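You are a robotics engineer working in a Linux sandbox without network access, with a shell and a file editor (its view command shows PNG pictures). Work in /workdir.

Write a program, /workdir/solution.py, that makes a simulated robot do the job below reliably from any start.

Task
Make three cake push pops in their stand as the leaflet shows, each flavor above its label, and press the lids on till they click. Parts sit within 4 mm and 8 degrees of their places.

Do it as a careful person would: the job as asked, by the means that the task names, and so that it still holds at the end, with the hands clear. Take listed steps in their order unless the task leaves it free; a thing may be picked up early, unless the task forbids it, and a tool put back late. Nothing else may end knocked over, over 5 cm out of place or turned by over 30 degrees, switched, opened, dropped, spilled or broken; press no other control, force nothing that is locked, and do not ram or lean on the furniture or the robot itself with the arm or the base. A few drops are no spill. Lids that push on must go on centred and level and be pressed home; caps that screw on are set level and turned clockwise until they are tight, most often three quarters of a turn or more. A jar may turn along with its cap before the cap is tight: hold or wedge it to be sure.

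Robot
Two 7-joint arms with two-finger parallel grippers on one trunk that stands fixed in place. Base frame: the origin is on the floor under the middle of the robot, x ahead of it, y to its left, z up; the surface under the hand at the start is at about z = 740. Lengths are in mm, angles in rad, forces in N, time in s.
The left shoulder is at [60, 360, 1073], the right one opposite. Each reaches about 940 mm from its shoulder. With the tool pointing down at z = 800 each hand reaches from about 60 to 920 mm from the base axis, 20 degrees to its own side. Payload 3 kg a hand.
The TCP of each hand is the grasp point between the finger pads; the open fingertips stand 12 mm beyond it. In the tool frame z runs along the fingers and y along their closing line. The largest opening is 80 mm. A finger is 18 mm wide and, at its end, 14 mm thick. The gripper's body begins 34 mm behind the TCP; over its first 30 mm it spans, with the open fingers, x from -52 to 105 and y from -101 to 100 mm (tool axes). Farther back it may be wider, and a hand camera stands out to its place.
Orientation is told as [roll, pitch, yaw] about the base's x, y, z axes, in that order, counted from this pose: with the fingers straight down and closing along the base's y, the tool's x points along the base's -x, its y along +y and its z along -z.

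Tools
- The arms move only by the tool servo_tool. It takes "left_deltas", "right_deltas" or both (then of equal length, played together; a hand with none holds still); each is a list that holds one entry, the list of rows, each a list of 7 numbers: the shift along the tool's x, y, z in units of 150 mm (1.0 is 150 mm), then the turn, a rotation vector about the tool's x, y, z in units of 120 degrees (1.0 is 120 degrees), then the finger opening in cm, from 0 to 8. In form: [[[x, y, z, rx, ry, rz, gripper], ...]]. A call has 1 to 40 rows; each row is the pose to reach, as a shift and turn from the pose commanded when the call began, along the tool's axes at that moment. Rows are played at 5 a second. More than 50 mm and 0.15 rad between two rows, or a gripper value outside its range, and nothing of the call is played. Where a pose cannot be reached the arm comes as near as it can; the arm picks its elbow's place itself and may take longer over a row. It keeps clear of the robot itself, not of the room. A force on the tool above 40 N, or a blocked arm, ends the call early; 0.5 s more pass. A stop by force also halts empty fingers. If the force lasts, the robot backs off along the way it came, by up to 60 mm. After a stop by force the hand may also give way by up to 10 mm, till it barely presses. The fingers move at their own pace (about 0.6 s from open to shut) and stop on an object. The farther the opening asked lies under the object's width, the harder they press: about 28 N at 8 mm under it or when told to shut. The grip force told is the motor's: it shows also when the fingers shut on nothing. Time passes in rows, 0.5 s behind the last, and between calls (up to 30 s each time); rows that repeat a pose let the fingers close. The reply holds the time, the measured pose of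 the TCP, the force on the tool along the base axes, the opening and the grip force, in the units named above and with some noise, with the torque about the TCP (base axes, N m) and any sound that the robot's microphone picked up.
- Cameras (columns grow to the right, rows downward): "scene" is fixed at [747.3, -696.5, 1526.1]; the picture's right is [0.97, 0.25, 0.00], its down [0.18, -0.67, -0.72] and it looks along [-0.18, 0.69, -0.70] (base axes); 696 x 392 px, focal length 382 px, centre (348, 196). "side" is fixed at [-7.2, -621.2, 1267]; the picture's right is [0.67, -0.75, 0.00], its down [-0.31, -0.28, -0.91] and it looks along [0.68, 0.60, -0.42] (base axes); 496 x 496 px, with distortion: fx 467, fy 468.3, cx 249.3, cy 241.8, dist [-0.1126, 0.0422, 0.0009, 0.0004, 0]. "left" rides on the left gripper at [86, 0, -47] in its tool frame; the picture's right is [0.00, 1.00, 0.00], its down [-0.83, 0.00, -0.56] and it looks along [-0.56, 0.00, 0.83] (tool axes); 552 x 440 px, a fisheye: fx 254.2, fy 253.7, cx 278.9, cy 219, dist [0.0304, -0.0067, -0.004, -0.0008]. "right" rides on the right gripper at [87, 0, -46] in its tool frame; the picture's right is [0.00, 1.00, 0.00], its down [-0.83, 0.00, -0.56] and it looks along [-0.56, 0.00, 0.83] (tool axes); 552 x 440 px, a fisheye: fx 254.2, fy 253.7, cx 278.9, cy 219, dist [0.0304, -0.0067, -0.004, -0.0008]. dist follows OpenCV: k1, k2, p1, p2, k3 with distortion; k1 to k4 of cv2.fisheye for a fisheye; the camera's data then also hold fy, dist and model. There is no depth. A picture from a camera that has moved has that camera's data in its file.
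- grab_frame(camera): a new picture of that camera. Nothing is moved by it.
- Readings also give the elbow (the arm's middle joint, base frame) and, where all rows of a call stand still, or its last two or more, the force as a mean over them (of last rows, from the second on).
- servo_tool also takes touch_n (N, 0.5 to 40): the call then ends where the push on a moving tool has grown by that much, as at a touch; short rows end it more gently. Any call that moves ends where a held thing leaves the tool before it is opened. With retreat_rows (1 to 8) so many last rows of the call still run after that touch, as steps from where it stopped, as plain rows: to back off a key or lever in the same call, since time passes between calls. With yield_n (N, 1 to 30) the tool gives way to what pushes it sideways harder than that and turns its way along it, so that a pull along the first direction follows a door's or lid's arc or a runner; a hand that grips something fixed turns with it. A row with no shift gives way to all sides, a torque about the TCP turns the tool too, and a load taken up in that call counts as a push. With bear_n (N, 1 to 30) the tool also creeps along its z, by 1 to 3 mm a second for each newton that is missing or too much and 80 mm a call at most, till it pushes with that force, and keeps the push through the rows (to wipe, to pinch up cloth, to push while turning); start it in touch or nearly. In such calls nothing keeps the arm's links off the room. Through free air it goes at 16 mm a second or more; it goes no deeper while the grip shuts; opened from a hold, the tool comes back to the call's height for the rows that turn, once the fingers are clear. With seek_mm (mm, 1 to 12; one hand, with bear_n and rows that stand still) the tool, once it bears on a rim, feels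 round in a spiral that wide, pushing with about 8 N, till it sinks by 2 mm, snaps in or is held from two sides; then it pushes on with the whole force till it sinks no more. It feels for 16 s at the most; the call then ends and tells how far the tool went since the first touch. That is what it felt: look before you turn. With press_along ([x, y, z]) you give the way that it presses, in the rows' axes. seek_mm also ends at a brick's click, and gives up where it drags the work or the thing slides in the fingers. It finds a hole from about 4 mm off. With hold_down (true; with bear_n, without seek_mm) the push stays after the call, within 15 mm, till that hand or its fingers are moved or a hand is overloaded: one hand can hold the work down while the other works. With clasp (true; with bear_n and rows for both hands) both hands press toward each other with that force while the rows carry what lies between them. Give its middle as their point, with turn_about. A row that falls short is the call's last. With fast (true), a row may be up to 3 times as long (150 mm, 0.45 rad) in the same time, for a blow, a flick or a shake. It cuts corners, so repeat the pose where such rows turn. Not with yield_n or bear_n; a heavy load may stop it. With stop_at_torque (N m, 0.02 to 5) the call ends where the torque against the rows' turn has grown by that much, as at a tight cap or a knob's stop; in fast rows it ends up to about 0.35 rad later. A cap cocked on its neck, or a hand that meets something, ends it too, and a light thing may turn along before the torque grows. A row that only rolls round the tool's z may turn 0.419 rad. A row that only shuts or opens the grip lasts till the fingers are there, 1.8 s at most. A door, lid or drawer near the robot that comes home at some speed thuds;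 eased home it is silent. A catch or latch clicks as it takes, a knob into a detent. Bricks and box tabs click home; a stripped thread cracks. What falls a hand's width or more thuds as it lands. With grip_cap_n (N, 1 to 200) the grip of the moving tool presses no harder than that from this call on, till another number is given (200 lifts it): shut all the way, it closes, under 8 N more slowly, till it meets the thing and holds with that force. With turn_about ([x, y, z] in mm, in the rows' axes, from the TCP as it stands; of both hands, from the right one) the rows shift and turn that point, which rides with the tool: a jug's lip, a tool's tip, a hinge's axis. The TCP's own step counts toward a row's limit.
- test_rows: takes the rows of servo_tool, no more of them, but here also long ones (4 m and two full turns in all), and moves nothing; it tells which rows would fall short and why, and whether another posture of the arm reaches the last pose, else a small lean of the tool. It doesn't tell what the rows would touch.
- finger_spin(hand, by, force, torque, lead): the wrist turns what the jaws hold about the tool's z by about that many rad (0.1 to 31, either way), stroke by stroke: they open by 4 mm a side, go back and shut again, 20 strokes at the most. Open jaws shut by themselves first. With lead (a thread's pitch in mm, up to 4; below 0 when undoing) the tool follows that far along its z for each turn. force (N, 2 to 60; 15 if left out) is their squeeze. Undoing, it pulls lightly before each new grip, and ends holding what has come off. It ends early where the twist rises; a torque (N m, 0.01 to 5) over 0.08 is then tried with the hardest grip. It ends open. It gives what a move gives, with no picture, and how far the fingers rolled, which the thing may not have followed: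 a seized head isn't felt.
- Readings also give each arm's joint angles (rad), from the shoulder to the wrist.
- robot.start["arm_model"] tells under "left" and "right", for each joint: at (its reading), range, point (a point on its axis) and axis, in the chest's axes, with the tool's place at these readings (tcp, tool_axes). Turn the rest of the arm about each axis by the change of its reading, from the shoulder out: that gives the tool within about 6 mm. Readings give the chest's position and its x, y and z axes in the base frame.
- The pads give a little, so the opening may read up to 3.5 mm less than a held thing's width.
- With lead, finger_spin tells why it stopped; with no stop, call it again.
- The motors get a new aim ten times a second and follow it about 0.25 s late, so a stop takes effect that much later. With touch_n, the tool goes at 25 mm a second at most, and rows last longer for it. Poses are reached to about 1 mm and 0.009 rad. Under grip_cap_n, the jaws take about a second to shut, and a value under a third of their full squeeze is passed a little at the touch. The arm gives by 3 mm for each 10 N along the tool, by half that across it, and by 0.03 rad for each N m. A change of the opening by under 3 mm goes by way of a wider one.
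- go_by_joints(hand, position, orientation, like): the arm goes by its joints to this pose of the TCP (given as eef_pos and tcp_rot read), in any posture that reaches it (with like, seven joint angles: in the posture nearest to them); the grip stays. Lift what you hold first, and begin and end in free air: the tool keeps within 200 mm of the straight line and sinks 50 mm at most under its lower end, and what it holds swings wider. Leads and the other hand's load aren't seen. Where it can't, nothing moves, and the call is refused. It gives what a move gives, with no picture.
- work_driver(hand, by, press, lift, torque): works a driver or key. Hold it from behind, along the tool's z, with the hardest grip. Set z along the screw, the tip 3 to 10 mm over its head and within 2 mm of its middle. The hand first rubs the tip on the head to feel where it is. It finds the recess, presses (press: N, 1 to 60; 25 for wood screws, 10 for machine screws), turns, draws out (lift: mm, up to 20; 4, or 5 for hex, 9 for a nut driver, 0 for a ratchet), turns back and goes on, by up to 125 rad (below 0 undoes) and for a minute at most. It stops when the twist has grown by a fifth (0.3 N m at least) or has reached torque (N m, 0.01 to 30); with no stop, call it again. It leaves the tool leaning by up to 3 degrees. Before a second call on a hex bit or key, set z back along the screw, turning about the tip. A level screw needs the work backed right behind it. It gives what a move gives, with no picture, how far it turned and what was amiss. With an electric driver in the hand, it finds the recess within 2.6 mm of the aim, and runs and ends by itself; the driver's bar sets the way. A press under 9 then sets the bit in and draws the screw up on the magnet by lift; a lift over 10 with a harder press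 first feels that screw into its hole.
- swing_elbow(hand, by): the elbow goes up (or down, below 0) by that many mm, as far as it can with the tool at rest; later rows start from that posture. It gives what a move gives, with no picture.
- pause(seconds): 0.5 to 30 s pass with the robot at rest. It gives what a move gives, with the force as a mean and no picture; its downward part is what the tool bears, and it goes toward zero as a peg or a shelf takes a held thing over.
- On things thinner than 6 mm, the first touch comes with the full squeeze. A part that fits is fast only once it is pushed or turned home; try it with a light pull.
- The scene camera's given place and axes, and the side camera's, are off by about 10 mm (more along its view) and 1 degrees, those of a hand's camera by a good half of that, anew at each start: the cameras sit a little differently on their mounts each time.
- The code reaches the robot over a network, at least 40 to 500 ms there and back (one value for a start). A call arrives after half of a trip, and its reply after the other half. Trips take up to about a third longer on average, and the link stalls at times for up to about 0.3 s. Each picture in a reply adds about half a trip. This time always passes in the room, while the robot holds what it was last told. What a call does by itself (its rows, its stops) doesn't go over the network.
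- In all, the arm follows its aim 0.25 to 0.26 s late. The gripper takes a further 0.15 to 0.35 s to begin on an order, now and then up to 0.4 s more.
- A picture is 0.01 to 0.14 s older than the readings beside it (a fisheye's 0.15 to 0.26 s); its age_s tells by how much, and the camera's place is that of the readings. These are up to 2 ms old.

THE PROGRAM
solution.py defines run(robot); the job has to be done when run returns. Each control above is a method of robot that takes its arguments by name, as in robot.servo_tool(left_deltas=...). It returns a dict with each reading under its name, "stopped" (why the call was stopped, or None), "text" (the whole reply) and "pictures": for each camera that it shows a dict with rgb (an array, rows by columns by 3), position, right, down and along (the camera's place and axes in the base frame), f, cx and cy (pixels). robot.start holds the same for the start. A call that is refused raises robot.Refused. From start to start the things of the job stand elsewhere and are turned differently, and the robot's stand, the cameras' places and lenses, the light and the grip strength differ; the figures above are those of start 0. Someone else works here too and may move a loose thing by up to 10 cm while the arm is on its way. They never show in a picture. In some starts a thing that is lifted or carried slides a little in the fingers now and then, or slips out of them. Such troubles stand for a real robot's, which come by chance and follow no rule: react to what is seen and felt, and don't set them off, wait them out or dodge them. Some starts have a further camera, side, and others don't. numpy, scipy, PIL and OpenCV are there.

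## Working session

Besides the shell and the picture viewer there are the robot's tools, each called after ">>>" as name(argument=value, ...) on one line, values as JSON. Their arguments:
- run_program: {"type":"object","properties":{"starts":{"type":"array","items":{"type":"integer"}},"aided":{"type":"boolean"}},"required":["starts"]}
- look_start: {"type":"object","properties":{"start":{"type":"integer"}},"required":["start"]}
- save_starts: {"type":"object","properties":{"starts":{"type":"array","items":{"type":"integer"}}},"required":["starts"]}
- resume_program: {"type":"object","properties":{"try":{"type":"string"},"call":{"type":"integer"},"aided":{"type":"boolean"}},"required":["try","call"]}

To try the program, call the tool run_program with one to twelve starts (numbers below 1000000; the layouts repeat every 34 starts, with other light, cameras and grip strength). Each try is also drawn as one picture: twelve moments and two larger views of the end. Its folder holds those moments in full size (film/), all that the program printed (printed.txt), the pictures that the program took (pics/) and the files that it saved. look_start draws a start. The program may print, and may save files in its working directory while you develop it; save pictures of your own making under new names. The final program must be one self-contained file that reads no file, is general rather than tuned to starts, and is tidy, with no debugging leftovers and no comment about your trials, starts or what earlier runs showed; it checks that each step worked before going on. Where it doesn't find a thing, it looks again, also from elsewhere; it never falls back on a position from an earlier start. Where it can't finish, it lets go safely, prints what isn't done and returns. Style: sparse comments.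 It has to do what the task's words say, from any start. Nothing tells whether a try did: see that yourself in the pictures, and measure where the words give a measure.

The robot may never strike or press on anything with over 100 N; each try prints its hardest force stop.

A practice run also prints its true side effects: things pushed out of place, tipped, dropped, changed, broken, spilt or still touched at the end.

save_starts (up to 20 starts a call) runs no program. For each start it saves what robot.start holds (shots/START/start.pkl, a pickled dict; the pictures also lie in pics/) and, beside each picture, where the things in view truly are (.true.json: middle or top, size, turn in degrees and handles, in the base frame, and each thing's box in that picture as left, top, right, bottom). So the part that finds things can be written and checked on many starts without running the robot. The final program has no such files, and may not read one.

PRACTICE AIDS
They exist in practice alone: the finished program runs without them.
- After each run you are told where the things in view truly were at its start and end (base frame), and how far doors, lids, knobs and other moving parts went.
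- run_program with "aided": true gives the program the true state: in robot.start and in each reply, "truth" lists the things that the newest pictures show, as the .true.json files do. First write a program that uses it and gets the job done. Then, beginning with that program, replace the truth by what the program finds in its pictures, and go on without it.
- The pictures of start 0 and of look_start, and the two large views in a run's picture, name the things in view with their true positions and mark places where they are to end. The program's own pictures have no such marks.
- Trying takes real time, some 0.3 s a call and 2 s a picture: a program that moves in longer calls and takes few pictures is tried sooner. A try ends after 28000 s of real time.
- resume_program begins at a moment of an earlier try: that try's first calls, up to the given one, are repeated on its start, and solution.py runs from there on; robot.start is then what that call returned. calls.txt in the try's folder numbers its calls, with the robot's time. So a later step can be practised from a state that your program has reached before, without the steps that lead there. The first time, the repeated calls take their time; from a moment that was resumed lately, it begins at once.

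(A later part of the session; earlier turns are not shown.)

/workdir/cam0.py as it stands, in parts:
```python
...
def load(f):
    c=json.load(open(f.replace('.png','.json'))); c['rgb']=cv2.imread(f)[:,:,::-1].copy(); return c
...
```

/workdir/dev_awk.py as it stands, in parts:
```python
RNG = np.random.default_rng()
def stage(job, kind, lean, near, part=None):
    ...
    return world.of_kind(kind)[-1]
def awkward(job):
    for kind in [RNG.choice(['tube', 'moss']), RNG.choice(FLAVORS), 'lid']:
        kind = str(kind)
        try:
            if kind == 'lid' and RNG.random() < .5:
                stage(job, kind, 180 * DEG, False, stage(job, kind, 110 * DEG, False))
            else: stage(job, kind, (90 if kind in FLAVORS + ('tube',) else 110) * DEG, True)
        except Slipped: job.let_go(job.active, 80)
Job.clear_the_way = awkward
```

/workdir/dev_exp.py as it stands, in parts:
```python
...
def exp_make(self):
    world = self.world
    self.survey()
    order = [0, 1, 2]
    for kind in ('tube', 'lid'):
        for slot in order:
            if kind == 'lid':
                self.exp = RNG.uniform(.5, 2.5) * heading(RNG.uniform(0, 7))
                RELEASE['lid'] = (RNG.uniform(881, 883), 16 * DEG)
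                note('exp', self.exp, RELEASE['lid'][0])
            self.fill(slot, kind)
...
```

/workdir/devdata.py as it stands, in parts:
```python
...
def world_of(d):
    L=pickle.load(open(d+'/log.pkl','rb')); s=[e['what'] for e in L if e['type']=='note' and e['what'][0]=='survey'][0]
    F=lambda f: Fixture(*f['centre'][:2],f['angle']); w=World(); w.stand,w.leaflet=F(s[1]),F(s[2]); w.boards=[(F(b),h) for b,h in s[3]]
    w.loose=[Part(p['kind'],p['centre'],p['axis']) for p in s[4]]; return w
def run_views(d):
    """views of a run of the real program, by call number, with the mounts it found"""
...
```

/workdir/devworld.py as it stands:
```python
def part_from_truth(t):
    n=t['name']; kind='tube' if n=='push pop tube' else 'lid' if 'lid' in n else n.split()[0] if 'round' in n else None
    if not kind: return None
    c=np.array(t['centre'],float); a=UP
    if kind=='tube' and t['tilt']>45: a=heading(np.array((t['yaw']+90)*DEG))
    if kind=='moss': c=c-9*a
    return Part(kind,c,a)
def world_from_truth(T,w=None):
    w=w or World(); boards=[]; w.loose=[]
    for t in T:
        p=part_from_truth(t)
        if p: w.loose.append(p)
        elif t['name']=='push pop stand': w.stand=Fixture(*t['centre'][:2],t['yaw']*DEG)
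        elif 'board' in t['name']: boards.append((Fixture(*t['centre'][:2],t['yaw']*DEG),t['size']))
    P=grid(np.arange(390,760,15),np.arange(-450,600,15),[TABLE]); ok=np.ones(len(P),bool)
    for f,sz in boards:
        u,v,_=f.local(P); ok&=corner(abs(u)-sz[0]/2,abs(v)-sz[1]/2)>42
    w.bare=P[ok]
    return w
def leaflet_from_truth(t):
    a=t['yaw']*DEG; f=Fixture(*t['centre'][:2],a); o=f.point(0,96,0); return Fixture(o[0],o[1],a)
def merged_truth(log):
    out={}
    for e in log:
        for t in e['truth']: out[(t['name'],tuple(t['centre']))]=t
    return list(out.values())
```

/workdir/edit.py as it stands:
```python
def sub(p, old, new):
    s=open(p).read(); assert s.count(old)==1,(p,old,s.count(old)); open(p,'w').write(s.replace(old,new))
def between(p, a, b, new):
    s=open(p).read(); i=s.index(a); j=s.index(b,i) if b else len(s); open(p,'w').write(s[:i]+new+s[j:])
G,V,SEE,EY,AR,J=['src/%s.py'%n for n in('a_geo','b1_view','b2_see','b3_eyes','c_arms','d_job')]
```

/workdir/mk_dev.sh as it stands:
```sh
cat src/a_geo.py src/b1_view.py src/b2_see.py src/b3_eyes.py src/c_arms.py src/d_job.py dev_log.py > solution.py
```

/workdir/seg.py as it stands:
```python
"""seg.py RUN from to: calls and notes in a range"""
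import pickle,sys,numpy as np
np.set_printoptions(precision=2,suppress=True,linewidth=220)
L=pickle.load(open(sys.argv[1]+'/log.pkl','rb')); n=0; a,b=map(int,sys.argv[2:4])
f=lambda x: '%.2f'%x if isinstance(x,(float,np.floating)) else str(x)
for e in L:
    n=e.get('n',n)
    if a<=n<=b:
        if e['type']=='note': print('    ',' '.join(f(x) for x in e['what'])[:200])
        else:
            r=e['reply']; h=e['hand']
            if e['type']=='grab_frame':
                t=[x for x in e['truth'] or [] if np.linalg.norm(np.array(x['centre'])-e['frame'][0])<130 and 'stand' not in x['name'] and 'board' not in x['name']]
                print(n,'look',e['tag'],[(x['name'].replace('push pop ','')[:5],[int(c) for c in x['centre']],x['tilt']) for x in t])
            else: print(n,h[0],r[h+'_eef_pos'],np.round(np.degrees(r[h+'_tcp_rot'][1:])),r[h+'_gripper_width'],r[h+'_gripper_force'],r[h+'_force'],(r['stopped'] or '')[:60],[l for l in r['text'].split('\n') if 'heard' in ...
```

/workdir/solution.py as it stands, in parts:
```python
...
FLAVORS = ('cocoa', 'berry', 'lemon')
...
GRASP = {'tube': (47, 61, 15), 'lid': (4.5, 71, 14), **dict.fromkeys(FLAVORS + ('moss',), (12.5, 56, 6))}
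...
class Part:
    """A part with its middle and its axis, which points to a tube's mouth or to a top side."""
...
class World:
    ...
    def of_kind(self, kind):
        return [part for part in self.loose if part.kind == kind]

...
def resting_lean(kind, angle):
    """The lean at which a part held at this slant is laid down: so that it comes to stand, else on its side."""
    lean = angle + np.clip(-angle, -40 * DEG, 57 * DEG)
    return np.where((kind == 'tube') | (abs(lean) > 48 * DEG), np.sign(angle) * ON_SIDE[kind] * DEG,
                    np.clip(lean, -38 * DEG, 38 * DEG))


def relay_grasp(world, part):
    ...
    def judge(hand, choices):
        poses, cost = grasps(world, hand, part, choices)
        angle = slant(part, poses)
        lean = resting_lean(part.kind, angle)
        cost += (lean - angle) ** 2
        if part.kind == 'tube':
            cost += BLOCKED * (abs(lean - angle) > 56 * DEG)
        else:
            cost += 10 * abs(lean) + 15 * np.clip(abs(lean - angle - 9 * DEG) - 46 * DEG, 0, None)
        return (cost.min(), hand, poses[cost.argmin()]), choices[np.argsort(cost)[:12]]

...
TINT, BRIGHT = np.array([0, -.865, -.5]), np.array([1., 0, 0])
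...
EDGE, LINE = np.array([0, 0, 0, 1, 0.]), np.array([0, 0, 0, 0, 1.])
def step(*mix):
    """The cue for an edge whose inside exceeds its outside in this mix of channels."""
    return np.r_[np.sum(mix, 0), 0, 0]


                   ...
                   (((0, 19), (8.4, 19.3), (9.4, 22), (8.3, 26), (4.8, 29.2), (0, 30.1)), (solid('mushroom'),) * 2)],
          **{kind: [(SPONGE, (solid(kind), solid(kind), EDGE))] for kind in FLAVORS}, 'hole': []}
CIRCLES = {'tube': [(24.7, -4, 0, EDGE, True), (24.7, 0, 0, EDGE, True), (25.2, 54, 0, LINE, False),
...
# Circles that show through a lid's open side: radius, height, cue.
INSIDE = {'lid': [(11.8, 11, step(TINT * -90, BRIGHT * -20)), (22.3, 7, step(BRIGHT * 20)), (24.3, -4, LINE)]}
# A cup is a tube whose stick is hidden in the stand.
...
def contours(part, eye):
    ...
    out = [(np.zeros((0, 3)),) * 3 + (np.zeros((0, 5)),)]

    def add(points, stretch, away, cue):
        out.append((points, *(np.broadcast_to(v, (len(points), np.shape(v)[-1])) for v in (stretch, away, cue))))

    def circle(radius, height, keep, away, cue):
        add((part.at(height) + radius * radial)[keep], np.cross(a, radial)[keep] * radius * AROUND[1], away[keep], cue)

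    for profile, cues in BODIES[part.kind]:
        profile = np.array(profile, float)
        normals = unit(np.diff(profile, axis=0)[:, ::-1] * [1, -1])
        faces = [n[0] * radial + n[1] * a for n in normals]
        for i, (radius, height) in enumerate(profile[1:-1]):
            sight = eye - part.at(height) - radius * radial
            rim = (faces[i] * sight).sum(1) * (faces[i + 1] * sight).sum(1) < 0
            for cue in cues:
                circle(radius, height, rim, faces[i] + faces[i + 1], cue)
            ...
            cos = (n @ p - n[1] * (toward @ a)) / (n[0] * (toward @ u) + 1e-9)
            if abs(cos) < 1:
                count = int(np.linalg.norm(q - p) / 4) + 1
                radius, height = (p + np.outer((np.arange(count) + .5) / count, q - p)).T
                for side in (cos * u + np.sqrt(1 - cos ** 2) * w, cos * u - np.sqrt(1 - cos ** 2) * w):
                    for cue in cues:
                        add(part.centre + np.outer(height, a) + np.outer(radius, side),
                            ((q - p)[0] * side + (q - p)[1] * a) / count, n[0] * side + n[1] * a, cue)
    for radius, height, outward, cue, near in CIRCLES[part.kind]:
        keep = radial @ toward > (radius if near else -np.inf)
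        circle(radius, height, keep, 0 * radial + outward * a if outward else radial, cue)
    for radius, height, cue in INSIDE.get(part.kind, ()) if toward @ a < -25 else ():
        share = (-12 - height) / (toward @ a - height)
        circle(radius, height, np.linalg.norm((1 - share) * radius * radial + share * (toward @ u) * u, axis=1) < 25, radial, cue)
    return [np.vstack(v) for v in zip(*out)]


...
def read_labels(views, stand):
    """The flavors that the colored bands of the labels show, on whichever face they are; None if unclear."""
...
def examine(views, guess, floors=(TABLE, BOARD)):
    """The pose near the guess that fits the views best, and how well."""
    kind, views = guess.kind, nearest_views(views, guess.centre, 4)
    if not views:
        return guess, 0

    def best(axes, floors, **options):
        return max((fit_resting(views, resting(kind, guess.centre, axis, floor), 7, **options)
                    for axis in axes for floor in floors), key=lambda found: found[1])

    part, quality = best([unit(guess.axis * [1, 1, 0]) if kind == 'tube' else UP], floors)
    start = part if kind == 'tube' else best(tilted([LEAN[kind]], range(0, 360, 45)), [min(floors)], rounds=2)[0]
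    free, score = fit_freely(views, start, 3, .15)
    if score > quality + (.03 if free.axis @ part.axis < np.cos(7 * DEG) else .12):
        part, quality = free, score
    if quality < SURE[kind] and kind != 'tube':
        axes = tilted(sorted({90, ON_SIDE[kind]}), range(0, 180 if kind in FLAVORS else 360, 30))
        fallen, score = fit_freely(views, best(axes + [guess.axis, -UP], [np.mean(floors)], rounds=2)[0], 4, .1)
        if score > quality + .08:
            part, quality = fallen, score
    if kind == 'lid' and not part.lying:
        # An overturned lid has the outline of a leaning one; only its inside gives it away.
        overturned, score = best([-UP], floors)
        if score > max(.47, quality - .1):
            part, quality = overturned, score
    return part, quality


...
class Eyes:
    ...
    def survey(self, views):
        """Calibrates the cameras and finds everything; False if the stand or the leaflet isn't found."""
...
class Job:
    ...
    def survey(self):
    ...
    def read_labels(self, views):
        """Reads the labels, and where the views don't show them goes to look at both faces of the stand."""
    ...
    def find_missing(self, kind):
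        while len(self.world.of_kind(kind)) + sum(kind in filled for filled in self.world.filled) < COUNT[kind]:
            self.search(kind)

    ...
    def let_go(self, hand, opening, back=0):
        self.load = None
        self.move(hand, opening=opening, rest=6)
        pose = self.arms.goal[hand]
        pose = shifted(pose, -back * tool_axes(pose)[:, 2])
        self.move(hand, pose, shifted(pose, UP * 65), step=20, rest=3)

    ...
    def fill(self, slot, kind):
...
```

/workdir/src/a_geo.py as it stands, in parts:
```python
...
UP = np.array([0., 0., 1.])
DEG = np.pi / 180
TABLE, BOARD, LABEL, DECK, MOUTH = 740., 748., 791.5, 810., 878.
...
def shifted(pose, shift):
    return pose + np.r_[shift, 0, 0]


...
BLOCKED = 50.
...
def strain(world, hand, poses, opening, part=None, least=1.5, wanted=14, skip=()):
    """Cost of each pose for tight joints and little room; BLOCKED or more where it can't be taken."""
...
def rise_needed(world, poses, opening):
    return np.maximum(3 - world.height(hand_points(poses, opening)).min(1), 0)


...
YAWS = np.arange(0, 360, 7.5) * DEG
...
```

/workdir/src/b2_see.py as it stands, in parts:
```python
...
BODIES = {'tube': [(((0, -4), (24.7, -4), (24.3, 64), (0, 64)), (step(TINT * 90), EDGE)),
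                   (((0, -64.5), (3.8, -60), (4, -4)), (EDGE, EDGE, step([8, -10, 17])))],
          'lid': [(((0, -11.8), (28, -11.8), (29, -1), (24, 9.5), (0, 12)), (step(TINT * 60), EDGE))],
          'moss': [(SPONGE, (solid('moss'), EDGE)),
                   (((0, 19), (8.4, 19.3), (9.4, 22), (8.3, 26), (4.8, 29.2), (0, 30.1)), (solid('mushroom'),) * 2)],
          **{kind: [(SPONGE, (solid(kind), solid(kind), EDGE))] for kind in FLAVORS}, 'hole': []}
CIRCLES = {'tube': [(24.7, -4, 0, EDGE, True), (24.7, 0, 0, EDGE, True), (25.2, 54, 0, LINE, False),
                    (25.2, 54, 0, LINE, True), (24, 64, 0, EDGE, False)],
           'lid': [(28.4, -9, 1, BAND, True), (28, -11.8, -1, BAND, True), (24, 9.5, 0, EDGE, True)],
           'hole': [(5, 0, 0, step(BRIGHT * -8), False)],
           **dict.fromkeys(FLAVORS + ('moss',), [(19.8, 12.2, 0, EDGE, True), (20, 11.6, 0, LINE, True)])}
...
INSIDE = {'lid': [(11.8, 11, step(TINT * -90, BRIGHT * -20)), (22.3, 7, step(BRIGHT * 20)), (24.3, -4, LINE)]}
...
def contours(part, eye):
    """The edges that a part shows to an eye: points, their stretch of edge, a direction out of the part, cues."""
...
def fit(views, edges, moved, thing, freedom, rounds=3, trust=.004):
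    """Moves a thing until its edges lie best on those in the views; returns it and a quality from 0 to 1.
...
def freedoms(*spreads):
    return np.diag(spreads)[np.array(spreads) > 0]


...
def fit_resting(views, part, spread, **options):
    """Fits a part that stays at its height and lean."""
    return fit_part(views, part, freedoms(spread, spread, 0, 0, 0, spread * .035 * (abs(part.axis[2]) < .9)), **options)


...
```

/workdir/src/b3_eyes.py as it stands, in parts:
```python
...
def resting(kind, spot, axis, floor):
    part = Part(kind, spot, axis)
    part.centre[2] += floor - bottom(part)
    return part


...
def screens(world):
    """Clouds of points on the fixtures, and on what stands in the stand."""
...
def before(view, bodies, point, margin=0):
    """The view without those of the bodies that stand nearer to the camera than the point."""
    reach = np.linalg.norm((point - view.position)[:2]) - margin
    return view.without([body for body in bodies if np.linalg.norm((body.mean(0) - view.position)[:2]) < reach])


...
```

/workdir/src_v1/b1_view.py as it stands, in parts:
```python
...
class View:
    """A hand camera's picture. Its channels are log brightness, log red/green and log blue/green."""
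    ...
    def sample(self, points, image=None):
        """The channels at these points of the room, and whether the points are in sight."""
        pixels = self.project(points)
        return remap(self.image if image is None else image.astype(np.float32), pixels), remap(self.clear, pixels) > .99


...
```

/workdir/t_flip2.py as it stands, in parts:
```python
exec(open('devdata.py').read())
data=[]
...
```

```bash
cd /workdir && python ev.py runs/021_* | cut -c1-900; python seg.py runs/021_start14 395 447 | cut -c1-170
```

```text
021_start0 DROP#39[511  41 809]->[504  45 760]/90 s DROP#58[598 227 800]->[587 251 760]/90 s again(0.46,0.40)#69 DROP#77[693 201 816]->[662 205 752]/180 s |tu |tu |tu |le |be> tilt24 tilt89 nt#162 |be>10 tilt90 no room#166 nt#166 |be>11 tilt91 tilt91 no room#171 nt#171 |be>13 tilt88 tilt88 held(3mm,0deg,q0.67)#182 |be |co |mo |mo9 tilt90 nt#244 |mo> |mo |mo>173 pull out#281 tilt90 tilt91 |mo> tilt91 tilt90 elbow(0.2>0.2,1mm)#307 |mo |li snap p894.1 |li snap p894.1 |li>22 tilt180 tilt180 |li> tilt10 nt#401 |li nt#408 |li tilt180 nt#413 |li>22 tilt180 tilt180 held(1mm,0deg,q0.43)#426 |li> tilt9 nt#433 |li tilt180 nt#439 |li>22 tilt180 tilt180 held(7mm,32deg,q0.45)#452 |li> tilt180 nt#459 |li>22 tilt180 tilt180 |li> nt#477 |li tilt180 nt#483 |li>22 tilt180 tilt180 held(1mm,0deg,q0.44)#496 |li> elbow(0.1>0.1,2mm)#502 nt#504
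021_start14 SLIP#37@[572.0, 34.0, 850.2] DROP#53[603 334 812]->[591 333 760]/90 s DROP#73[480 137 811]->[520 137 752]/180 s |tu short3#97 |tu |tu |co |be>11 tilt89 nt#158 |be>177 pull out#158 elbow(0.2>0.2,2mm)#160 tilt89 tilt89 |be> tilt89 tilt89 SLIP#181@[463.5, 327.0, 960.0] thud slipped#181 elbow(0.2>0.2,2mm)#185 s |be held(1mm,9deg,q0.65)#200 |le s |mo |mo |mo held(3mm,0deg,q0.56)#277 |li snap p894.1 |li snap p893.9 |li>22 nt#340 |li tilt180 nt#345 |li>22 tilt180 tilt180 elbow(0.2>0.2,2mm)#357 |li> nt#366 |li tilt180 nt#369 |li>22 tilt15 nt#376 |li tilt18 tilt14 held(3mm,5deg,q0.55)#390 short20#394 short20#400 regrasp#401 |li tilt180 nt#411 |li>22 tilt20 nt#414 |li tilt20 nt#419 |li tilt179 nt#423 |li>22 tilt19 nt#426 |li tilt180 nt#429 |li>22 tilt180 tilt180
021_start21 DROP#40[537  28 815]->[504  37 760]/90 s DROP#61[730 154 818]->[728 165 760]/90 s tilt11 tilt10 DROP#82[ 492 -306  779]->[ 482 -333  752]/180 s tilt180 tilt180 DROP#98[ 742 -364  773]->[ 741 -365  752]/180 s |tu |tu |tu> |tu |le |be>16 tilt90 nt#195 |be>176 pull out#195 tilt90 tilt91 |be> tilt91 tilt91 |be elbow(0.1>0.1,1mm)#226 held(1mm,11deg,q0.65)#236 held(2mm,10deg,q0.65)#238 held(2mm,9deg,q0.66)#240 held(2mm,9deg,q0.66)#242 held(2mm,7deg,q0.66)#244 held(1mm,7deg,q0.69)#246 |co |mo |mo again(0.24,0.23)#299 tilt135 nt#299 |mo |mo> tilt90 tilt91 SLIP#326@[504.3, 32.6, 761.9] elbow(0.2>0.2,1mm)#329 |mo |li snap p893.9 |li snap p893.9 |li>22 tilt180 tilt180 |li> tilt13 nt#424 |li nt#430 |li tilt180 nt#433 |li>22 tilt180 tilt180 |li> tilt12 nt#451 |li tilt180 nt#454 |li>22 tilt180 tilt180 |li> tilt13 nt#472 |li tilt180 nt#475 |li>22 tilt180 tilt180 |li> tilt12 nt#493 |li tilt1
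021_start26 DROP#37[644   1 825]->[620  17 764]/90 s DROP#57[648  87 830]->[597  99 760]/90 s elbow(0.2>0.2,1mm)#77 DROP#79[ 726 -439  784]->[ 706 -462  752]/180 s tilt180 tilt180 DROP#96[ 840 -434  773]->[ 841 -436  752]/180 s |tu> |tu elbow(0.1>0.1,1mm)#131 |tu> |tu |tu>164 pull out#177 |tu |le seated([-0 -0 -2],q0.42)#230 |be |co>169 pull out#251 tilt89 tilt92 |co> tilt92 tilt92 elbow(0.2>0.2,1mm)#276 |co seated([ 1 -0 -4],q0.44)#298 |mo |mo |mo>9 SLIP#343@[531.3, 180.7, 792.7] slipped#343 s |mo |li snap p894.0 |li snap p894.0 |li>22 tilt180 tilt180 |li> nt#434 |li tilt180 nt#439 |li>22 tilt180 tilt180 held(3mm,0deg,q0.67)#454 |li> nt#461 |li tilt180 nt#467 |li>22 tilt179 tilt180 |li> nt#486 |li tilt180 nt#489 |li>22 tilt179 tilt180 SLIP#499@[536.1, 186.0, 818.4] slipped#499 s |li>22 tilt180 tilt180 |li> again(0.36,0.36)#526 tilt127 nt#526 |li> elbow(0.3>0.3,1mm)#528 tilt180 nt#530 |l
021_start4 DROP#37[667 355 770]->[623 338 765]/82 s DROP#55[499 122 806]->[487 120 760]/90 s no room#70 DROP#83[ 411 -213  785]->[ 430 -220  752]/180 s tilt180 tilt180 DROP#101[532 588 774]->[537 590 752]/180 s |tu target(0mm,q0.00)#118 target(0mm,q0.00)#122 |tu> |tu |tu> |tu |co tilt20 tilt18 elbow(0.2>0.2,1mm)#203 |be tilt22 tilt22 short3#227 |le>9 tilt91 nt#236 |le>11 tilt89 tilt89 held(2mm,6deg,q0.65)#247 |le |mo |mo |mo |li snap p893.9 |li snap p894.3 |li>22 tilt180 tilt180 |li> tilt15 nt#384 |li tilt180 nt#390 |li>22 tilt17 nt#393 |li tilt11 nt#399 |li tilt18 nt#402 |li tilt18 nt#407 |li tilt179 nt#410 |li>22 tilt180 again(0.40,0.38)#418 tilt18 nt#418 |li tilt179 nt#423 |li>22 tilt180 tilt180 |li> elbow(0.2>0.2,1mm)#443 tilt15 nt#445 |li again(0.44,0.39)#451 tilt9 tilt180 nt#453 |li>22 again(0.39,0.42)#459 tilt19 nt#459
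021_start9 DROP#40[ 621 -104  815]->[620 -64 760]/90 s elbow(0.1>0.1,1mm)#55 DROP#57[483 -74 805]->[ 444 -129  760]/90 s DROP#73[541 -88 816]->[ 574 -103  752]/180 s |tu |tu |tu |co tilt90 nt#138 |co> tilt91 tilt91 |co held(1mm,8deg,q0.65)#164 seated([-0  1 -3],q0.51)#172 |be |le |mo SLIP#220@[724.7, -411.2, 929.0] slipped#220 s |mo held(10mm,3deg,q0.59)#236 |mo |mo>26 pull out#260 tilt90 |mo>205 pull out#265 tilt90 tilt90 |mo> tilt89 tilt89 SLIP#290@[503.7, -237.6, 783.8] slipped#290 s |mo short-3#313 |li snap p894.2 |li snap p894.1 |li>22 tilt180 tilt180 held(0mm,0deg,q0.42)#372 |li> tilt11 nt#379 |li tilt180 nt#384 |li>22 tilt180 tilt180 |li> tilt12 nt#407 |li tilt180 nt#411 |li>22 tilt180 tilt180 |li> elbow(0.1>0.1,1mm)#430 tilt180 nt#432 |li>21 tilt180 tilt180 held(1mm,0deg,q0.45)#443 |li> elbow(0.2>0.2,0mm)#449 nt#451 |li tilt180 nt#458 |li>22 tilt180 tilt180 elbow(0.2>0.2,1mm)#470
395 l [469.1, 236.1, 912.4] [  7. -45.] 57.4 12.9 [-0.2, 0.4, 0.9]  
396 look align [('tube', [471, 235, 814], 0), ('berry', [556, 233, 826], 180), ('lemon', [472, 234, 826], 0), ('moss ', [471, 234, 860], 0), ('moss ', [557, 235, 860], 0)
     held lid [-2.97  0.52  6.34] [ 0.11  0.02 -0.99] [-2.69  0.57  6.06] [ 0.11  0.02 -0.99] 0.55
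     target [471.67 234.55 814.  ] [472.01 234.65 814.  ] 0.49
     error [ 1.36 -0.24 -0.07] 0.00
397 l [470.7, 236.3, 912.1] [  7. -45.] 57.4 12.3 [0.5, -0.5, -0.6]  
398 look align [('tube', [471, 235, 814], 0), ('berry', [556, 233, 826], 180), ('lemon', [472, 234, 826], 0), ('moss ', [471, 234, 860], 0), ('moss ', [557, 235, 860], 0)
     held lid [-2.69  0.57  6.06] [ 0.11  0.02 -0.99] [-2.73  0.45  5.87] [ 0.11  0.02 -0.99] 0.55
     target [471.67 234.55 814.  ] [471.67 234.55 814.  ] 0.49
     error [-0.54 -0.41  0.04] 0.00
399 l [470.2, 235.5, 912.3] [  7. -45.] 57.4 12.8 [0.4, 0.0, -0.1]  
400 l [470.0, 235.6, 908.7] [  7. -45.] 57.4 12.2 [-0.2, 0.2, 2.7] stopped in row 4 (left hand): the force on the tool changed  
     short lid 20.38
401 l [470.0, 236.0, 912.2] [  6. -45.] 57.4 11.9 [0.7, -0.1, -0.7]  
     regrasp
402 l [515.6, 574.0, 919.5] [ 6. 23.] 57.4 12.4 [-0.5, 0.0, 0.0]  
403 l [515.7, 572.8, 807.8] [ 6. 22.] 57.4 12.6 [0.6, -0.3, 0.1]  
404 look relay [('lid', [517, 573, 792], 165)]
     held lid [-2.73  0.45  5.87] [ 0.11  0.02 -0.99] [-3.66  1.54  6.66] [ 0.11  0.02 -0.99] 0.56
405 l [515.4, 571.3, 777.2] [ 6. 22.] 57.4 12.3 [-0.2, 0.3, 0.6]  
406 l [516.2, 571.9, 770.3] [ 6. 22.] 57.4 12.1 [0.0, -0.7, -0.1] stopped in row 5 (left hand): the force on the tool changed  
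407 l [515.8, 571.0, 770.1] [ 7. 22.] 71.3 0.0 [0.5, -0.5, -1.2]  
408 l [515.9, 570.9, 835.6] [ 7. 22.] 71.3 0.1 [-0.2, 0.3, 0.2]  
     plan lid 2 True 1.96 left [518.   574.   756.3    0.13   0.39]
409 l [517.4, 572.9, 865.2] [ 8. 23.] 71.3 0.1 [-0.7, 0.4, -0.4]  
410 l [517.7, 573.2, 861.0] [ 8. 23.] 71.3 0.1 [-0.1, -0.2, 0.6]  
411 look pick [('lid', [519, 573, 752], 180)]
     again lid [518.  574.  751.8] [518.65 574.05 752.  ] [ 0.  0. -1.] 0.50 0.50
     not taken
     plan lid 2 False 22.47 left [518.65 574.05 756.92  -0.26   3.8 ]
412 l [518.5, 573.4, 960.2] [ -15. -142.] 71.3 0.0 [-0.1, -0.7, 0.0]  
413 l [518.5, 573.8, 862.4] [ -15. -142.] 71.3 0.1 [0.8, -1.3, -0.1]  
414 look pick [('lid', [519, 573, 752], 180)]
     again lid [518.65 574.05 752.  ] [515.79 570.21 762.27] [-0.24 -0.24  0.94] 0.47 0.55
     not taken
     plan lid 2 True 6.33 left [514.72 569.15 766.51   0.52  -1.97]
415 l [515.3, 568.2, 1090.4] [  30. -113.] 71.3 0.0 [0.5, -0.6, 0.4]  
416 l [515.2, 568.5, 871.1] [  30. -113.] 71.3 0.0 [-0.1, -0.4, -0.2]  
417 look pick [('lid', [519, 573, 752], 180)]
     again lid [515.79 570.21 762.27] [516.08 570.88 763.17] [-0.24 -0.23  0.94] 0.43 0.46
418 l [514.5, 569.2, 812.9] [  30. -113.] 71.3 0.2 [0.0, -0.5, -0.2]  
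419 look pick [('lid', [519, 573, 752], 180)]
     again lid [516.08 570.88 763.17] [518.32 572.11 762.  ] [-0.02  0.12  0.99] 0.40 0.57
     not taken
     plan lid 2 True 1.65 left [518.23 572.67 766.47   0.26   7.74]
420 l [514.4, 568.0, 1089.9] [  30. -113.] 71.3 0.1 [-0.2, 0.7, 0.5]  
421 l [518.3, 572.0, 1089.8] [15. 84.] 71.3 0.2 [-0.1, 0.1, -0.4]  
422 l [517.8, 572.8, 871.6] [15. 84.] 71.3 0.0 [0.2, 0.3, -1.0]  
423 look pick [('lid', [519, 573, 752], 180)]
     again lid [518.32 572.11 762.  ] [518.98 572.21 753.99] [-0.01  0.   -1.  ] 0.46 0.51
     not taken
     plan lid 2 False 22.00 left [519.02 572.19 758.49  -0.39   4.22]
424 l [519.0, 571.7, 960.4] [ -23. -118.] 71.3 0.1 [-0.3, 0.3, 0.6]  
425 l [518.0, 571.0, 863.1] [ -22. -118.] 71.3 0.0 [0.7, -0.4, -0.9]  
426 look pick [('lid', [519, 573, 752], 180)]
     again lid [518.98 572.21 753.99] [517.37 569.73 762.63] [-0.19 -0.26  0.95] 0.44 0.51
     not taken
     plan lid 2 True 4.80 left [516.51 568.55 766.88   0.52  -1.94]
427 l [517.2, 567.3, 1089.4] [  30. -111.] 71.3 0.1 [0.3, 0.2, -0.4]  
428 l [516.1, 567.6, 872.0] [  30. -111.] 71.3 0.0 [-0.6, 0.5, -0.3]  
429 look pick [('lid', [519, 573, 752], 180)]
     again lid [517.37 569.73 762.63] [518.37 571.56 752.  ] [ 0.  0. -1.] 0.48 0.49
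     not taken
     plan lid 2 False 22.48 left [518.37 571.56 756.92  -0.26   3.8 ]
430 l [519.0, 570.6, 1089.7] [ -15. -142.] 71.3 0.0 [-0.6, 0.4, -1.4]  
431 l [518.9, 569.9, 862.3] [ -15. -142.] 71.3 0.0 [-0.5, -0.1, -0.7]  
432 look pick [('lid', [519, 573, 752], 180)]
     again lid [518.37 571.56 752.  ] [518.37 571.56 752.  ] [ 0.  0. -1.] 0.48 0.56
433 l [517.7, 570.9, 802.7] [ -15. -142.] 71.3 0.1 [-0.1, -0.3, 0.1]  
434 look pick [('lid', [519, 573, 752], 180)]
     again lid [518.37 571.56 752.  ] [518.16 571.03 752.  ] [ 0.  0. -1.] 0.52 0.58
435 l [518.4, 571.8, 757.2] [ -15. -142.] 71.3 0.2 [-0.4, 0.4, -0.1]  
436 l [518.4, 571.9, 757.2] [ -15. -142.] 56.0 12.0 [-1.2, 0.4, -0.5]  
437 l [517.6, 570.9, 817.2] [ -15. -142.] 56.0 12.5 [0.0, -0.1, -0.2]  
438 l [411.9, 55.9, 960.0] [44.  0.] 56.0 13.0 [-0.9, 0.4, 0.1]  
439 l [410.4, 55.5, 818.0] [44.  0.] 56.0 13.0 [0.0, -0.1, 0.0]  
440 look relay [('lid', [406, 56, 816], 121)]
     held lid [0.66 0.   5.21] [0.26 0.   0.97] [0.67 1.03 5.76] [0.26 0.   0.97] 0.63
441 l [411.5, 54.7, 788.3] [44.  0.] 56.0 12.2 [-0.4, -0.3, -0.4]  
442 l [411.9, 54.5, 767.6] [44.  0.] 56.0 13.3 [0.5, -0.3, 0.6] stopped in row 10 (left hand): the force on the tool changed 
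443 l [411.9, 54.5, 767.6] [44.  0.] 71.3 0.1 [-0.4, 0.1, -0.3]  
444 l [411.8, 54.5, 832.6] [44.  0.] 71.3 0.1 [0.2, -0.3, -0.1]  
445 l [378.5, 479.5, 1081.1] [ 0. 20.] 71.3 0.1 [0.0, 0.5, 0.3]  
446 l [378.6, 479.4, 1081.1] [ 0. 20.] 71.3 0.0 [0.7, -0.7, 0.2]  
447 l [380.1, 480.2, 1079.7] [-0. 20.] 71.3 0.1 [0.0, -0.5, -0.2]  
```

```bash
cd /workdir && cat > t_flip.py <<'E'
exec(open('devdata.py').read())
data=pickle.load(open('v/lids.pkl','rb'))
for d in sorted(glob.glob('runs/021_*')):
    get,L=run_views(d); w=world_of(d); w.loose=[]; w.filled=[['tube']]*3; seen={}
    for e in L:
        if e.get('tag') in('pick','search') and e['n']>60:
            for t in e['truth']:
                if 'lid' in t['name'] and t['centre'][2]<790 and np.linalg.norm(np.array(t['centre'])-e['frame'][0])<(130 if e['tag']=='pick' else 280):
                    key=(tuple(np.array(t['centre'])//30),e['tag'],int(e['frame'][0][2]//40),tuple(e['frame'][1][:,0].round(0)))
                    if key in seen: continue
                    c=np.array(t['centre'],float); v=before(get(e['n']),screens(w),c,-15)
                    if v.sample(c[None])[1][0]: seen[key]=1; data.append((d[5:],dict(vars(v)),t))
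print(len(data),sum(x[2]['tilt']>150 for x in data)); pickle.dump(data,open('v/lids2.pkl','wb'))
E
OMP_NUM_THREADS=1 python t_flip.py; cat > t_flip3.py <<'E'
exec(open('devdata.py').read())
data=[]
for d,vv,t in pickle.load(open('v/lids2.pkl','rb')):
    v=View.__new__(View); v.__dict__.update(vv); data.append((d,v,t))
rng=np.random.default_rng(1); R=[]
def only(k):
    def edges(part,eye):
        s=BODIES['lid'],CIRCLES['lid'],INSIDE['lid']; BODIES['lid'],CIRCLES['lid'],INSIDE['lid']=[],[],[s[2][i] for i in k]
        try: return contours(part,eye)
        finally: BODIES['lid'],CIRCLES['lid'],INSIDE['lid']=s
    return edges
for d,v,t in data:
    c=np.array(t['centre'],float)+np.r_[rng.normal(size=2)*4,0]
    p,q=max((fit_resting([v],resting('lid',c,-UP,f),7) for f in (TABLE,BOARD)),key=lambda f:f[1])
    R.append([t['tilt'],q]+[fit([v],only(k),moved_part,p,freedoms(.4,.4,0,0,0,0),rounds=1)[1] for k in ([0],[1],[2],[0,1,2])])
R=np.array(R); f=R[:,0]>150
for i,n in enumerate(['all','disc','floor','ring','inside']): print(n,np.sort(R[f,i+1])[:8],np.median(R[f,i+1]).round(2),'| other',np.sort(R[~f,i+1])[::-1][:8],np.median(R[~f,i+1]).round(2))
E
OMP_NUM_THREADS=1 python t_flip3.py; OMP_NUM_THREADS=1 python - <<'E'
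exec(open('/workdir/devdata.py').read())
w=world_of('runs/021_start14'); w.filled=[['tube']]*3; w.loose=[]
for pitch in (-70,-80,-90,80,90,100):
  for hand,xy in (('left',(480,420)),('left',(650,420)),('right',(450,-250)),('right',(620,-330))):
    poses=np.column_stack([np.tile([*xy,760.,pitch*DEG],(24,1)),YAWS[::2]]); poses[:,2]+=rise_needed(w,poses,71)
    for up in (0,15,30):
        c=strain(w,hand,shifted(poses,UP*up),71)
        if (c<8).any(): break
    print(pitch,hand,xy,'z%.0f'%(poses[0,2]+up),(c<BLOCKED).sum(),'%.1f'%c.min(),np.degrees(poses[c.argmin(),4]).round())
E
```

```text
237 129
all [0.45 0.47 0.48 0.48 0.48 0.48 0.49 0.49] 0.53 | other [0.42 0.42 0.42 0.4  0.4  0.39 0.39 0.38] 0.31
disc [0.   0.25 0.31 0.43 0.45 0.5  0.51 0.53] 0.67 | other [0.37 0.24 0.23 0.22 0.21 0.21 0.2  0.2 ] 0.11
floor [0.   0.26 0.27 0.29 0.31 0.31 0.32 0.33] 0.57 | other [0.3  0.26 0.25 0.25 0.25 0.24 0.22 0.22] 0.16
ring [0.   0.3  0.32 0.33 0.33 0.39 0.39 0.4 ] 0.58 | other [0.67 0.58 0.56 0.51 0.5  0.49 0.47 0.46] 0.33
inside [0.37 0.4  0.41 0.41 0.42 0.44 0.45 0.45] 0.61 | other [0.3  0.29 0.28 0.28 0.27 0.27 0.26 0.26] 0.18
-70 left (480, 420) z819 14 0.3 225.0
-70 left (650, 420) z827 7 0.3 255.0
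-70 right (450, -250) z819 19 0.3 90.0
-70 right (620, -330) z819 10 0.3 75.0
-80 left (480, 420) z835 13 0.3 225.0
-80 left (650, 420) z843 6 0.3 255.0
-80 right (450, -250) z835 19 0.3 90.0
-80 right (620, -330) z835 9 0.3 75.0
-90 left (480, 420) z848 13 0.3 255.0
-90 left (650, 420) z856 6 0.3 270.0
-90 right (450, -250) z848 21 0.3 105.0
-90 right (620, -330) z848 9 0.3 75.0
80 left (480, 420) z794 13 0.3 45.0
80 left (650, 420) z786 6 0.3 75.0
80 right (450, -250) z786 19 2.3 0.0
80 right (620, -330) z786 14 2.3 75.0
90 left (480, 420) z818 13 0.5 60.0
90 left (650, 420) z818 5 0.5 90.0
90 right (450, -250) z810 21 4.4 75.0
90 right (620, -330) z810 13 4.4 75.0
100 left (480, 420) z846 0 155.2 60.0
100 left (650, 420) z840 0 154.8 90.0
100 right (450, -250) z838 0 163.0 90.0
100 right (620, -330) z838 0 163.0 90.0
```

```bash
cd /workdir && cat > e1.py <<'E'
exec(open('edit.py').read())
sub(SEE,"""INSIDE = {'lid': [(11.8, 11, step(TINT * -90, BRIGHT * -20)), (22.3, 7, step(BRIGHT * 20)), (24.3, -4, LINE)]}""",
"""INSIDE = dict.fromkeys(('lid', 'inside'),
                       [(11.8, 11, step(TINT * -90, BRIGHT * -20)), (22.3, 7, step(BRIGHT * 20)), (24.3, -4, LINE)])""")
sub(SEE,"""for kind in FLAVORS}, 'hole': []}""","""for kind in FLAVORS}}""")
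sub(SEE,"for profile, cues in BODIES[part.kind]:","for profile, cues in BODIES.get(part.kind, ()):")
sub(SEE,"in CIRCLES[part.kind]:","in CIRCLES.get(part.kind, ()):")
sub(EY,"""        if score > max(.47, quality - .1):
""","""        if score > .4 and fit_resting(views, Part('inside', overturned.centre, -UP), .4, rounds=1)[1] > .34:
""")
sub(G,"""    return np.where((kind == 'tube')""","""    if kind == 'lid':
        # On its side a lid would roll onto its top.
        return np.clip(lean, -43 * DEG, 43 * DEG)
    return np.where((kind == 'tube')""")
sub(G,"""            cost += 10 * abs(lean) + 15 * np.clip(abs(lean - angle - 9 * DEG) - 46 * DEG, 0, None)
""","""            cost += 10 * abs(lean) + 15 * np.clip(abs(lean - angle - 9 * DEG) - 46 * DEG, 0, None) \\
                + BLOCKED * (lean - angle > 85 * DEG)
""")
E
python e1.py && python - <<'E'
s=open('/workdir/dev_awk.py').read()
i=s.index('def awkward')
open('/workdir/dev_flip.py','w').write(s[:i]+'''def awkward(job):
    for part in job.world.of_kind('lid')[:2]:
        try: stage(job, 'lid', 110 * DEG, RNG.random() < .6, part)
        except Slipped: job.let_go(job.active, 80)
def short_make(self):
    labels = self.read_labels(self.survey())
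    for kind in GRASP: self.find_missing(kind)
    awkward(self)
    for kind in ('tube', 'lid'):
        for slot in range(3): self.fill(slot, kind)
Job.make = short_make
''')
E
sh mk_dev.sh && cat dev_flip.py >> solution.py && python -c "import solution"
```

```text
(no output)
```

>>> run_program(starts=[4,14,21,9], aided=true)

```text
start 4: the program ran to its end; ended at 801 s after 273 calls; force stops 0; side effects: none; picture: runs/022_start4/film.png
truly, at the start (base frame, mm): push pop stand middle [549.0, 236.0, 775.0], turned -166.0 degrees; push pop tube middle [740.0, 405.0, 773.0], turned -75.0 degrees; push pop tube middle [718.0, 484.0, 773.0], turned -75.0 degrees; push pop tube middle [696.0, 567.0, 773.0], turned -75.0 degrees; cocoa sponge round middle [772.0, -16.0, 758.0], turned -98.0 degrees; berry sponge round middle [543.0, 48.0, 759.0], turned -60.0 degrees; lemon sponge round middle [519.0, -178.0, 760.0], turned -56.0 degrees; moss sponge round middle [809.0, -171.0, 761.0], turned -102.0 degrees; moss sponge round middle [908.0, -153.0, 761.0], turned -123.0 degrees; moss sponge round middle [605.0, 121.0, 761.0], turned 105.0 degrees; push pop lid middle [751.0, 229.0, 752.0], turned -107.0 degrees; push pop lid middle [623.0, -94.0, 760.0], turned 73.0 degrees; push pop lid middle [624.0, -239.0, 752.0], turned -56.0 degrees; marble sponge board middle [633.0, -87.0, 744.0], turned -97.0 degrees
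truly, at the end (base frame, mm): push pop stand middle [549.0, 236.0, 775.0], turned -166.0 degrees; push pop tube middle [549.0, 236.0, 814.0], turned -145.0 degrees; push pop tube middle [468.0, 216.0, 814.0], turned -146.0 degrees; push pop tube middle [631.0, 257.0, 814.0], turned -178.0 degrees; cocoa sponge round middle [772.0, -16.0, 758.0], turned -98.0 degrees; berry sponge round middle [543.0, 48.0, 759.0], turned -60.0 degrees; lemon sponge round middle [519.0, -178.0, 760.0], turned -56.0 degrees; moss sponge round middle [809.0, -171.0, 761.0], turned -102.0 degrees; moss sponge round middle [908.0, -153.0, 761.0], turned -123.0 degrees; moss sponge round middle [605.0, 121.0, 761.0], turned 105.0 degrees; push pop lid middle [468.0, 216.0, 882.0], turned 116.0 degrees; push pop lid middle [549.0, 236.0, 882.0], turned -54.0 degrees; push pop lid middle [631.0, 257.0, 882.0], turned -95.0 degrees
Not done: push pop 1 lacks its moss round, lid
Not done: push pop 2 lacks its moss round, lid
Not done: push pop 3 lacks its moss round, lid

start 14: the program ran to its end; ended at 974 s after 277 calls; force stops 0; side effects: none; picture: runs/022_start14/film.png
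truly, at the start (base frame, mm): push pop stand middle [556.0, 235.0, 775.0], turned 180.0 degrees; push pop tube middle [596.0, 439.0, 773.0], turned -124.0 degrees; push pop tube middle [642.0, 507.0, 773.0], turned -124.0 degrees; push pop tube middle [691.0, 578.0, 773.0], turned -124.0 degrees; cocoa sponge round middle [390.0, 44.0, 752.0], turned -39.0 degrees; berry sponge round middle [777.0, 142.0, 752.0], turned 131.0 degrees; lemon sponge round middle [654.0, 6.0, 760.0], turned 91.0 degrees; moss sponge round middle [616.0, -63.0, 769.0], turned -7.0 degrees; moss sponge round middle [852.0, -134.0, 761.0], turned -165.0 degrees; moss sponge round middle [488.0, -179.0, 761.0], turned 154.0 degrees; push pop lid middle [746.0, -80.0, 760.0], turned -90.0 degrees; push pop lid middle [680.0, 109.0, 752.0], turned 109.0 degrees; push pop lid middle [518.0, -257.0, 752.0], turned -173.0 degrees; marble sponge board middle [668.0, -80.0, 744.0], turned -90.0 degrees; marble tube board middle [648.0, 505.0, 748.0], turned -124.0 degrees
truly, at the end (base frame, mm): push pop stand middle [556.0, 235.0, 775.0], turned 180.0 degrees; push pop tube middle [557.0, 234.0, 814.0], turned -167.0 degrees; push pop tube middle [641.0, 234.0, 814.0], turned -158.0 degrees; push pop tube middle [470.0, 236.0, 814.0], turned -175.0 degrees; cocoa sponge round middle [390.0, 44.0, 752.0], turned -39.0 degrees; berry sponge round middle [777.0, 142.0, 752.0], turned 131.0 degrees; lemon sponge round middle [654.0, 6.0, 760.0], turned 91.0 degrees; moss sponge round middle [616.0, -63.0, 769.0], turned -7.0 degrees; moss sponge round middle [852.0, -134.0, 761.0], turned -165.0 degrees; moss sponge round middle [488.0, -179.0, 761.0], turned 154.0 degrees; push pop lid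 middle [490.0, 574.0, 752.0], turned 162.0 degrees; push pop lid middle [686.0, 339.0, 752.0], turned 114.0 degrees; push pop lid middle [641.0, 234.0, 882.0], turned 171.0 degrees; marble tube board middle [648.0, 505.0, 748.0], turned -124.0 degrees
Stopped: no lid could be seated
Not done: push pop 1 lacks its moss round, lid
Not done: push pop 2 lacks its flavor round, moss round, lid
Not done: push pop 3 lacks its flavor round, moss round, lid

start 21: the program ran to its end; ended at 1046 s after 304 calls; force stops 5, the hardest at 56 N; side effects: none; picture: runs/022_start21/film.png
truly, at the start (base frame, mm): push pop stand middle [633.0, 131.0, 775.0], turned -89.0 degrees; push pop tube middle [566.0, 373.0, 773.0], turned -112.0 degrees; push pop tube middle [596.0, 449.0, 773.0], turned -112.0 degrees; push pop tube middle [628.0, 529.0, 773.0], turned -112.0 degrees; cocoa sponge round middle [538.0, 106.0, 752.0], turned -2.0 degrees; berry sponge round middle [777.0, -337.0, 752.0], turned 53.0 degrees; lemon sponge round middle [748.0, 76.0, 752.0], turned -131.0 degrees; moss sponge round middle [482.0, -105.0, 761.0], turned 144.0 degrees; moss sponge round middle [609.0, -355.0, 761.0], turned -104.0 degrees; moss sponge round middle [658.0, -59.0, 769.0], turned -15.0 degrees; push pop lid middle [783.0, -203.0, 760.0], turned 114.0 degrees; push pop lid middle [599.0, -170.0, 760.0], turned -180.0 degrees; push pop lid middle [539.0, -257.0, 756.0], turned 44.0 degrees; marble tube board middle [603.0, 449.0, 748.0], turned -112.0 degrees; marble sponge board middle [668.0, -130.0, 744.0], turned -90.0 degrees
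truly, at the end (base frame, mm): push pop stand middle [633.0, 131.0, 775.0], turned -89.0 degrees; push pop tube middle [634.0, 47.0, 814.0], turned 24.0 degrees; push pop tube middle [633.0, 217.0, 814.0], turned -163.0 degrees; push pop tube middle [634.0, 131.0, 814.0], turned 77.0 degrees; cocoa sponge round middle [538.0, 106.0, 752.0], turned -2.0 degrees; berry sponge round middle [777.0, -337.0, 752.0], turned 53.0 degrees; lemon sponge round middle [748.0, 76.0, 752.0], turned -131.0 degrees; moss sponge round middle [482.0, -105.0, 761.0], turned 144.0 degrees; moss sponge round middle [609.0, -355.0, 761.0], turned -104.0 degrees; moss sponge round middle [658.0, -59.0, 769.0], turned -15.0 degrees; push pop lid middle [319.0, 445.0, 752.0], turned 70.0 degrees; push pop lid middle [634.0, 131.0, 882.0], turned 168.0 degrees; push pop lid middle [633.0, 217.0, 882.0], turned 51.0 degrees; marble tube board middle [603.0, 449.0, 748.0], turned -112.0 degrees
Stopped: the way was blocked
Stopped: a lid slipped out of the fingers
Not done: push pop 1 lacks its moss round, lid
Not done: push pop 2 lacks its moss round, lid
Not done: push pop 3 lacks its flavor round, moss round, lid

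start 9: the program ran to its end; ended at 900 s after 289 calls; force stops 0; side effects: none; picture: runs/022_start9/film.png
truly, at the start (base frame, mm): push pop stand middle [578.0, 6.0, 775.0], turned 169.0 degrees; push pop tube middle [626.0, 279.0, 773.0], turned -117.0 degrees; push pop tube middle [663.0, 352.0, 773.0], turned -117.0 degrees; push pop tube middle [702.0, 429.0, 773.0], turned -117.0 degrees; cocoa sponge round middle [837.0, -43.0, 752.0], turned 98.0 degrees; berry sponge round middle [694.0, 126.0, 752.0], turned -106.0 degrees; lemon sponge round middle [555.0, -408.0, 752.0], turned 80.0 degrees; moss sponge round middle [776.0, -346.0, 769.0], turned -40.0 degrees; moss sponge round middle [473.0, -152.0, 761.0], turned -43.0 degrees; moss sponge round middle [726.0, -420.0, 761.0], turned -140.0 degrees; push pop lid middle [591.0, -255.0, 758.0], turned -4.0 degrees; push pop lid middle [783.0, 144.0, 752.0], turned -10.0 degrees; push pop lid middle [888.0, -307.0, 752.0], turned -100.0 degrees; marble tube board middle [670.0, 352.0, 748.0], turned -117.0 degrees; marble sponge board middle [718.0, -230.0, 744.0], turned -90.0 degrees
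truly, at the end (base frame, mm): push pop stand middle [578.0, 6.0, 775.0], turned 169.0 degrees; push pop tube middle [495.0, 23.0, 814.0], turned 175.0 degrees; push pop tube middle [578.0, 5.0, 814.0], turned 125.0 degrees; push pop tube middle [662.0, -11.0, 814.0], turned 158.0 degrees; cocoa sponge round middle [837.0, -43.0, 752.0], turned 98.0 degrees; berry sponge round middle [694.0, 126.0, 752.0], turned -106.0 degrees; lemon sponge round middle [555.0, -408.0, 752.0], turned 80.0 degrees; moss sponge round middle [776.0, -346.0, 769.0], turned -40.0 degrees; moss sponge round middle [473.0, -152.0, 761.0], turned -43.0 degrees; moss sponge round middle [726.0, -420.0, 761.0], turned -140.0 degrees; push pop lid middle [495.0, 23.0, 882.0], turned 39.0 degrees; push pop lid middle [542.0, 440.0, 752.0], turned 172.0 degrees; push pop lid middle [513.0, -332.0, 752.0], turned -164.0 degrees
Stopped: no lid could be seated
Not done: push pop 1 lacks its moss round, lid
Not done: push pop 2 lacks its flavor round, moss round, lid
Not done: push pop 3 lacks its flavor round, moss round, lid
```

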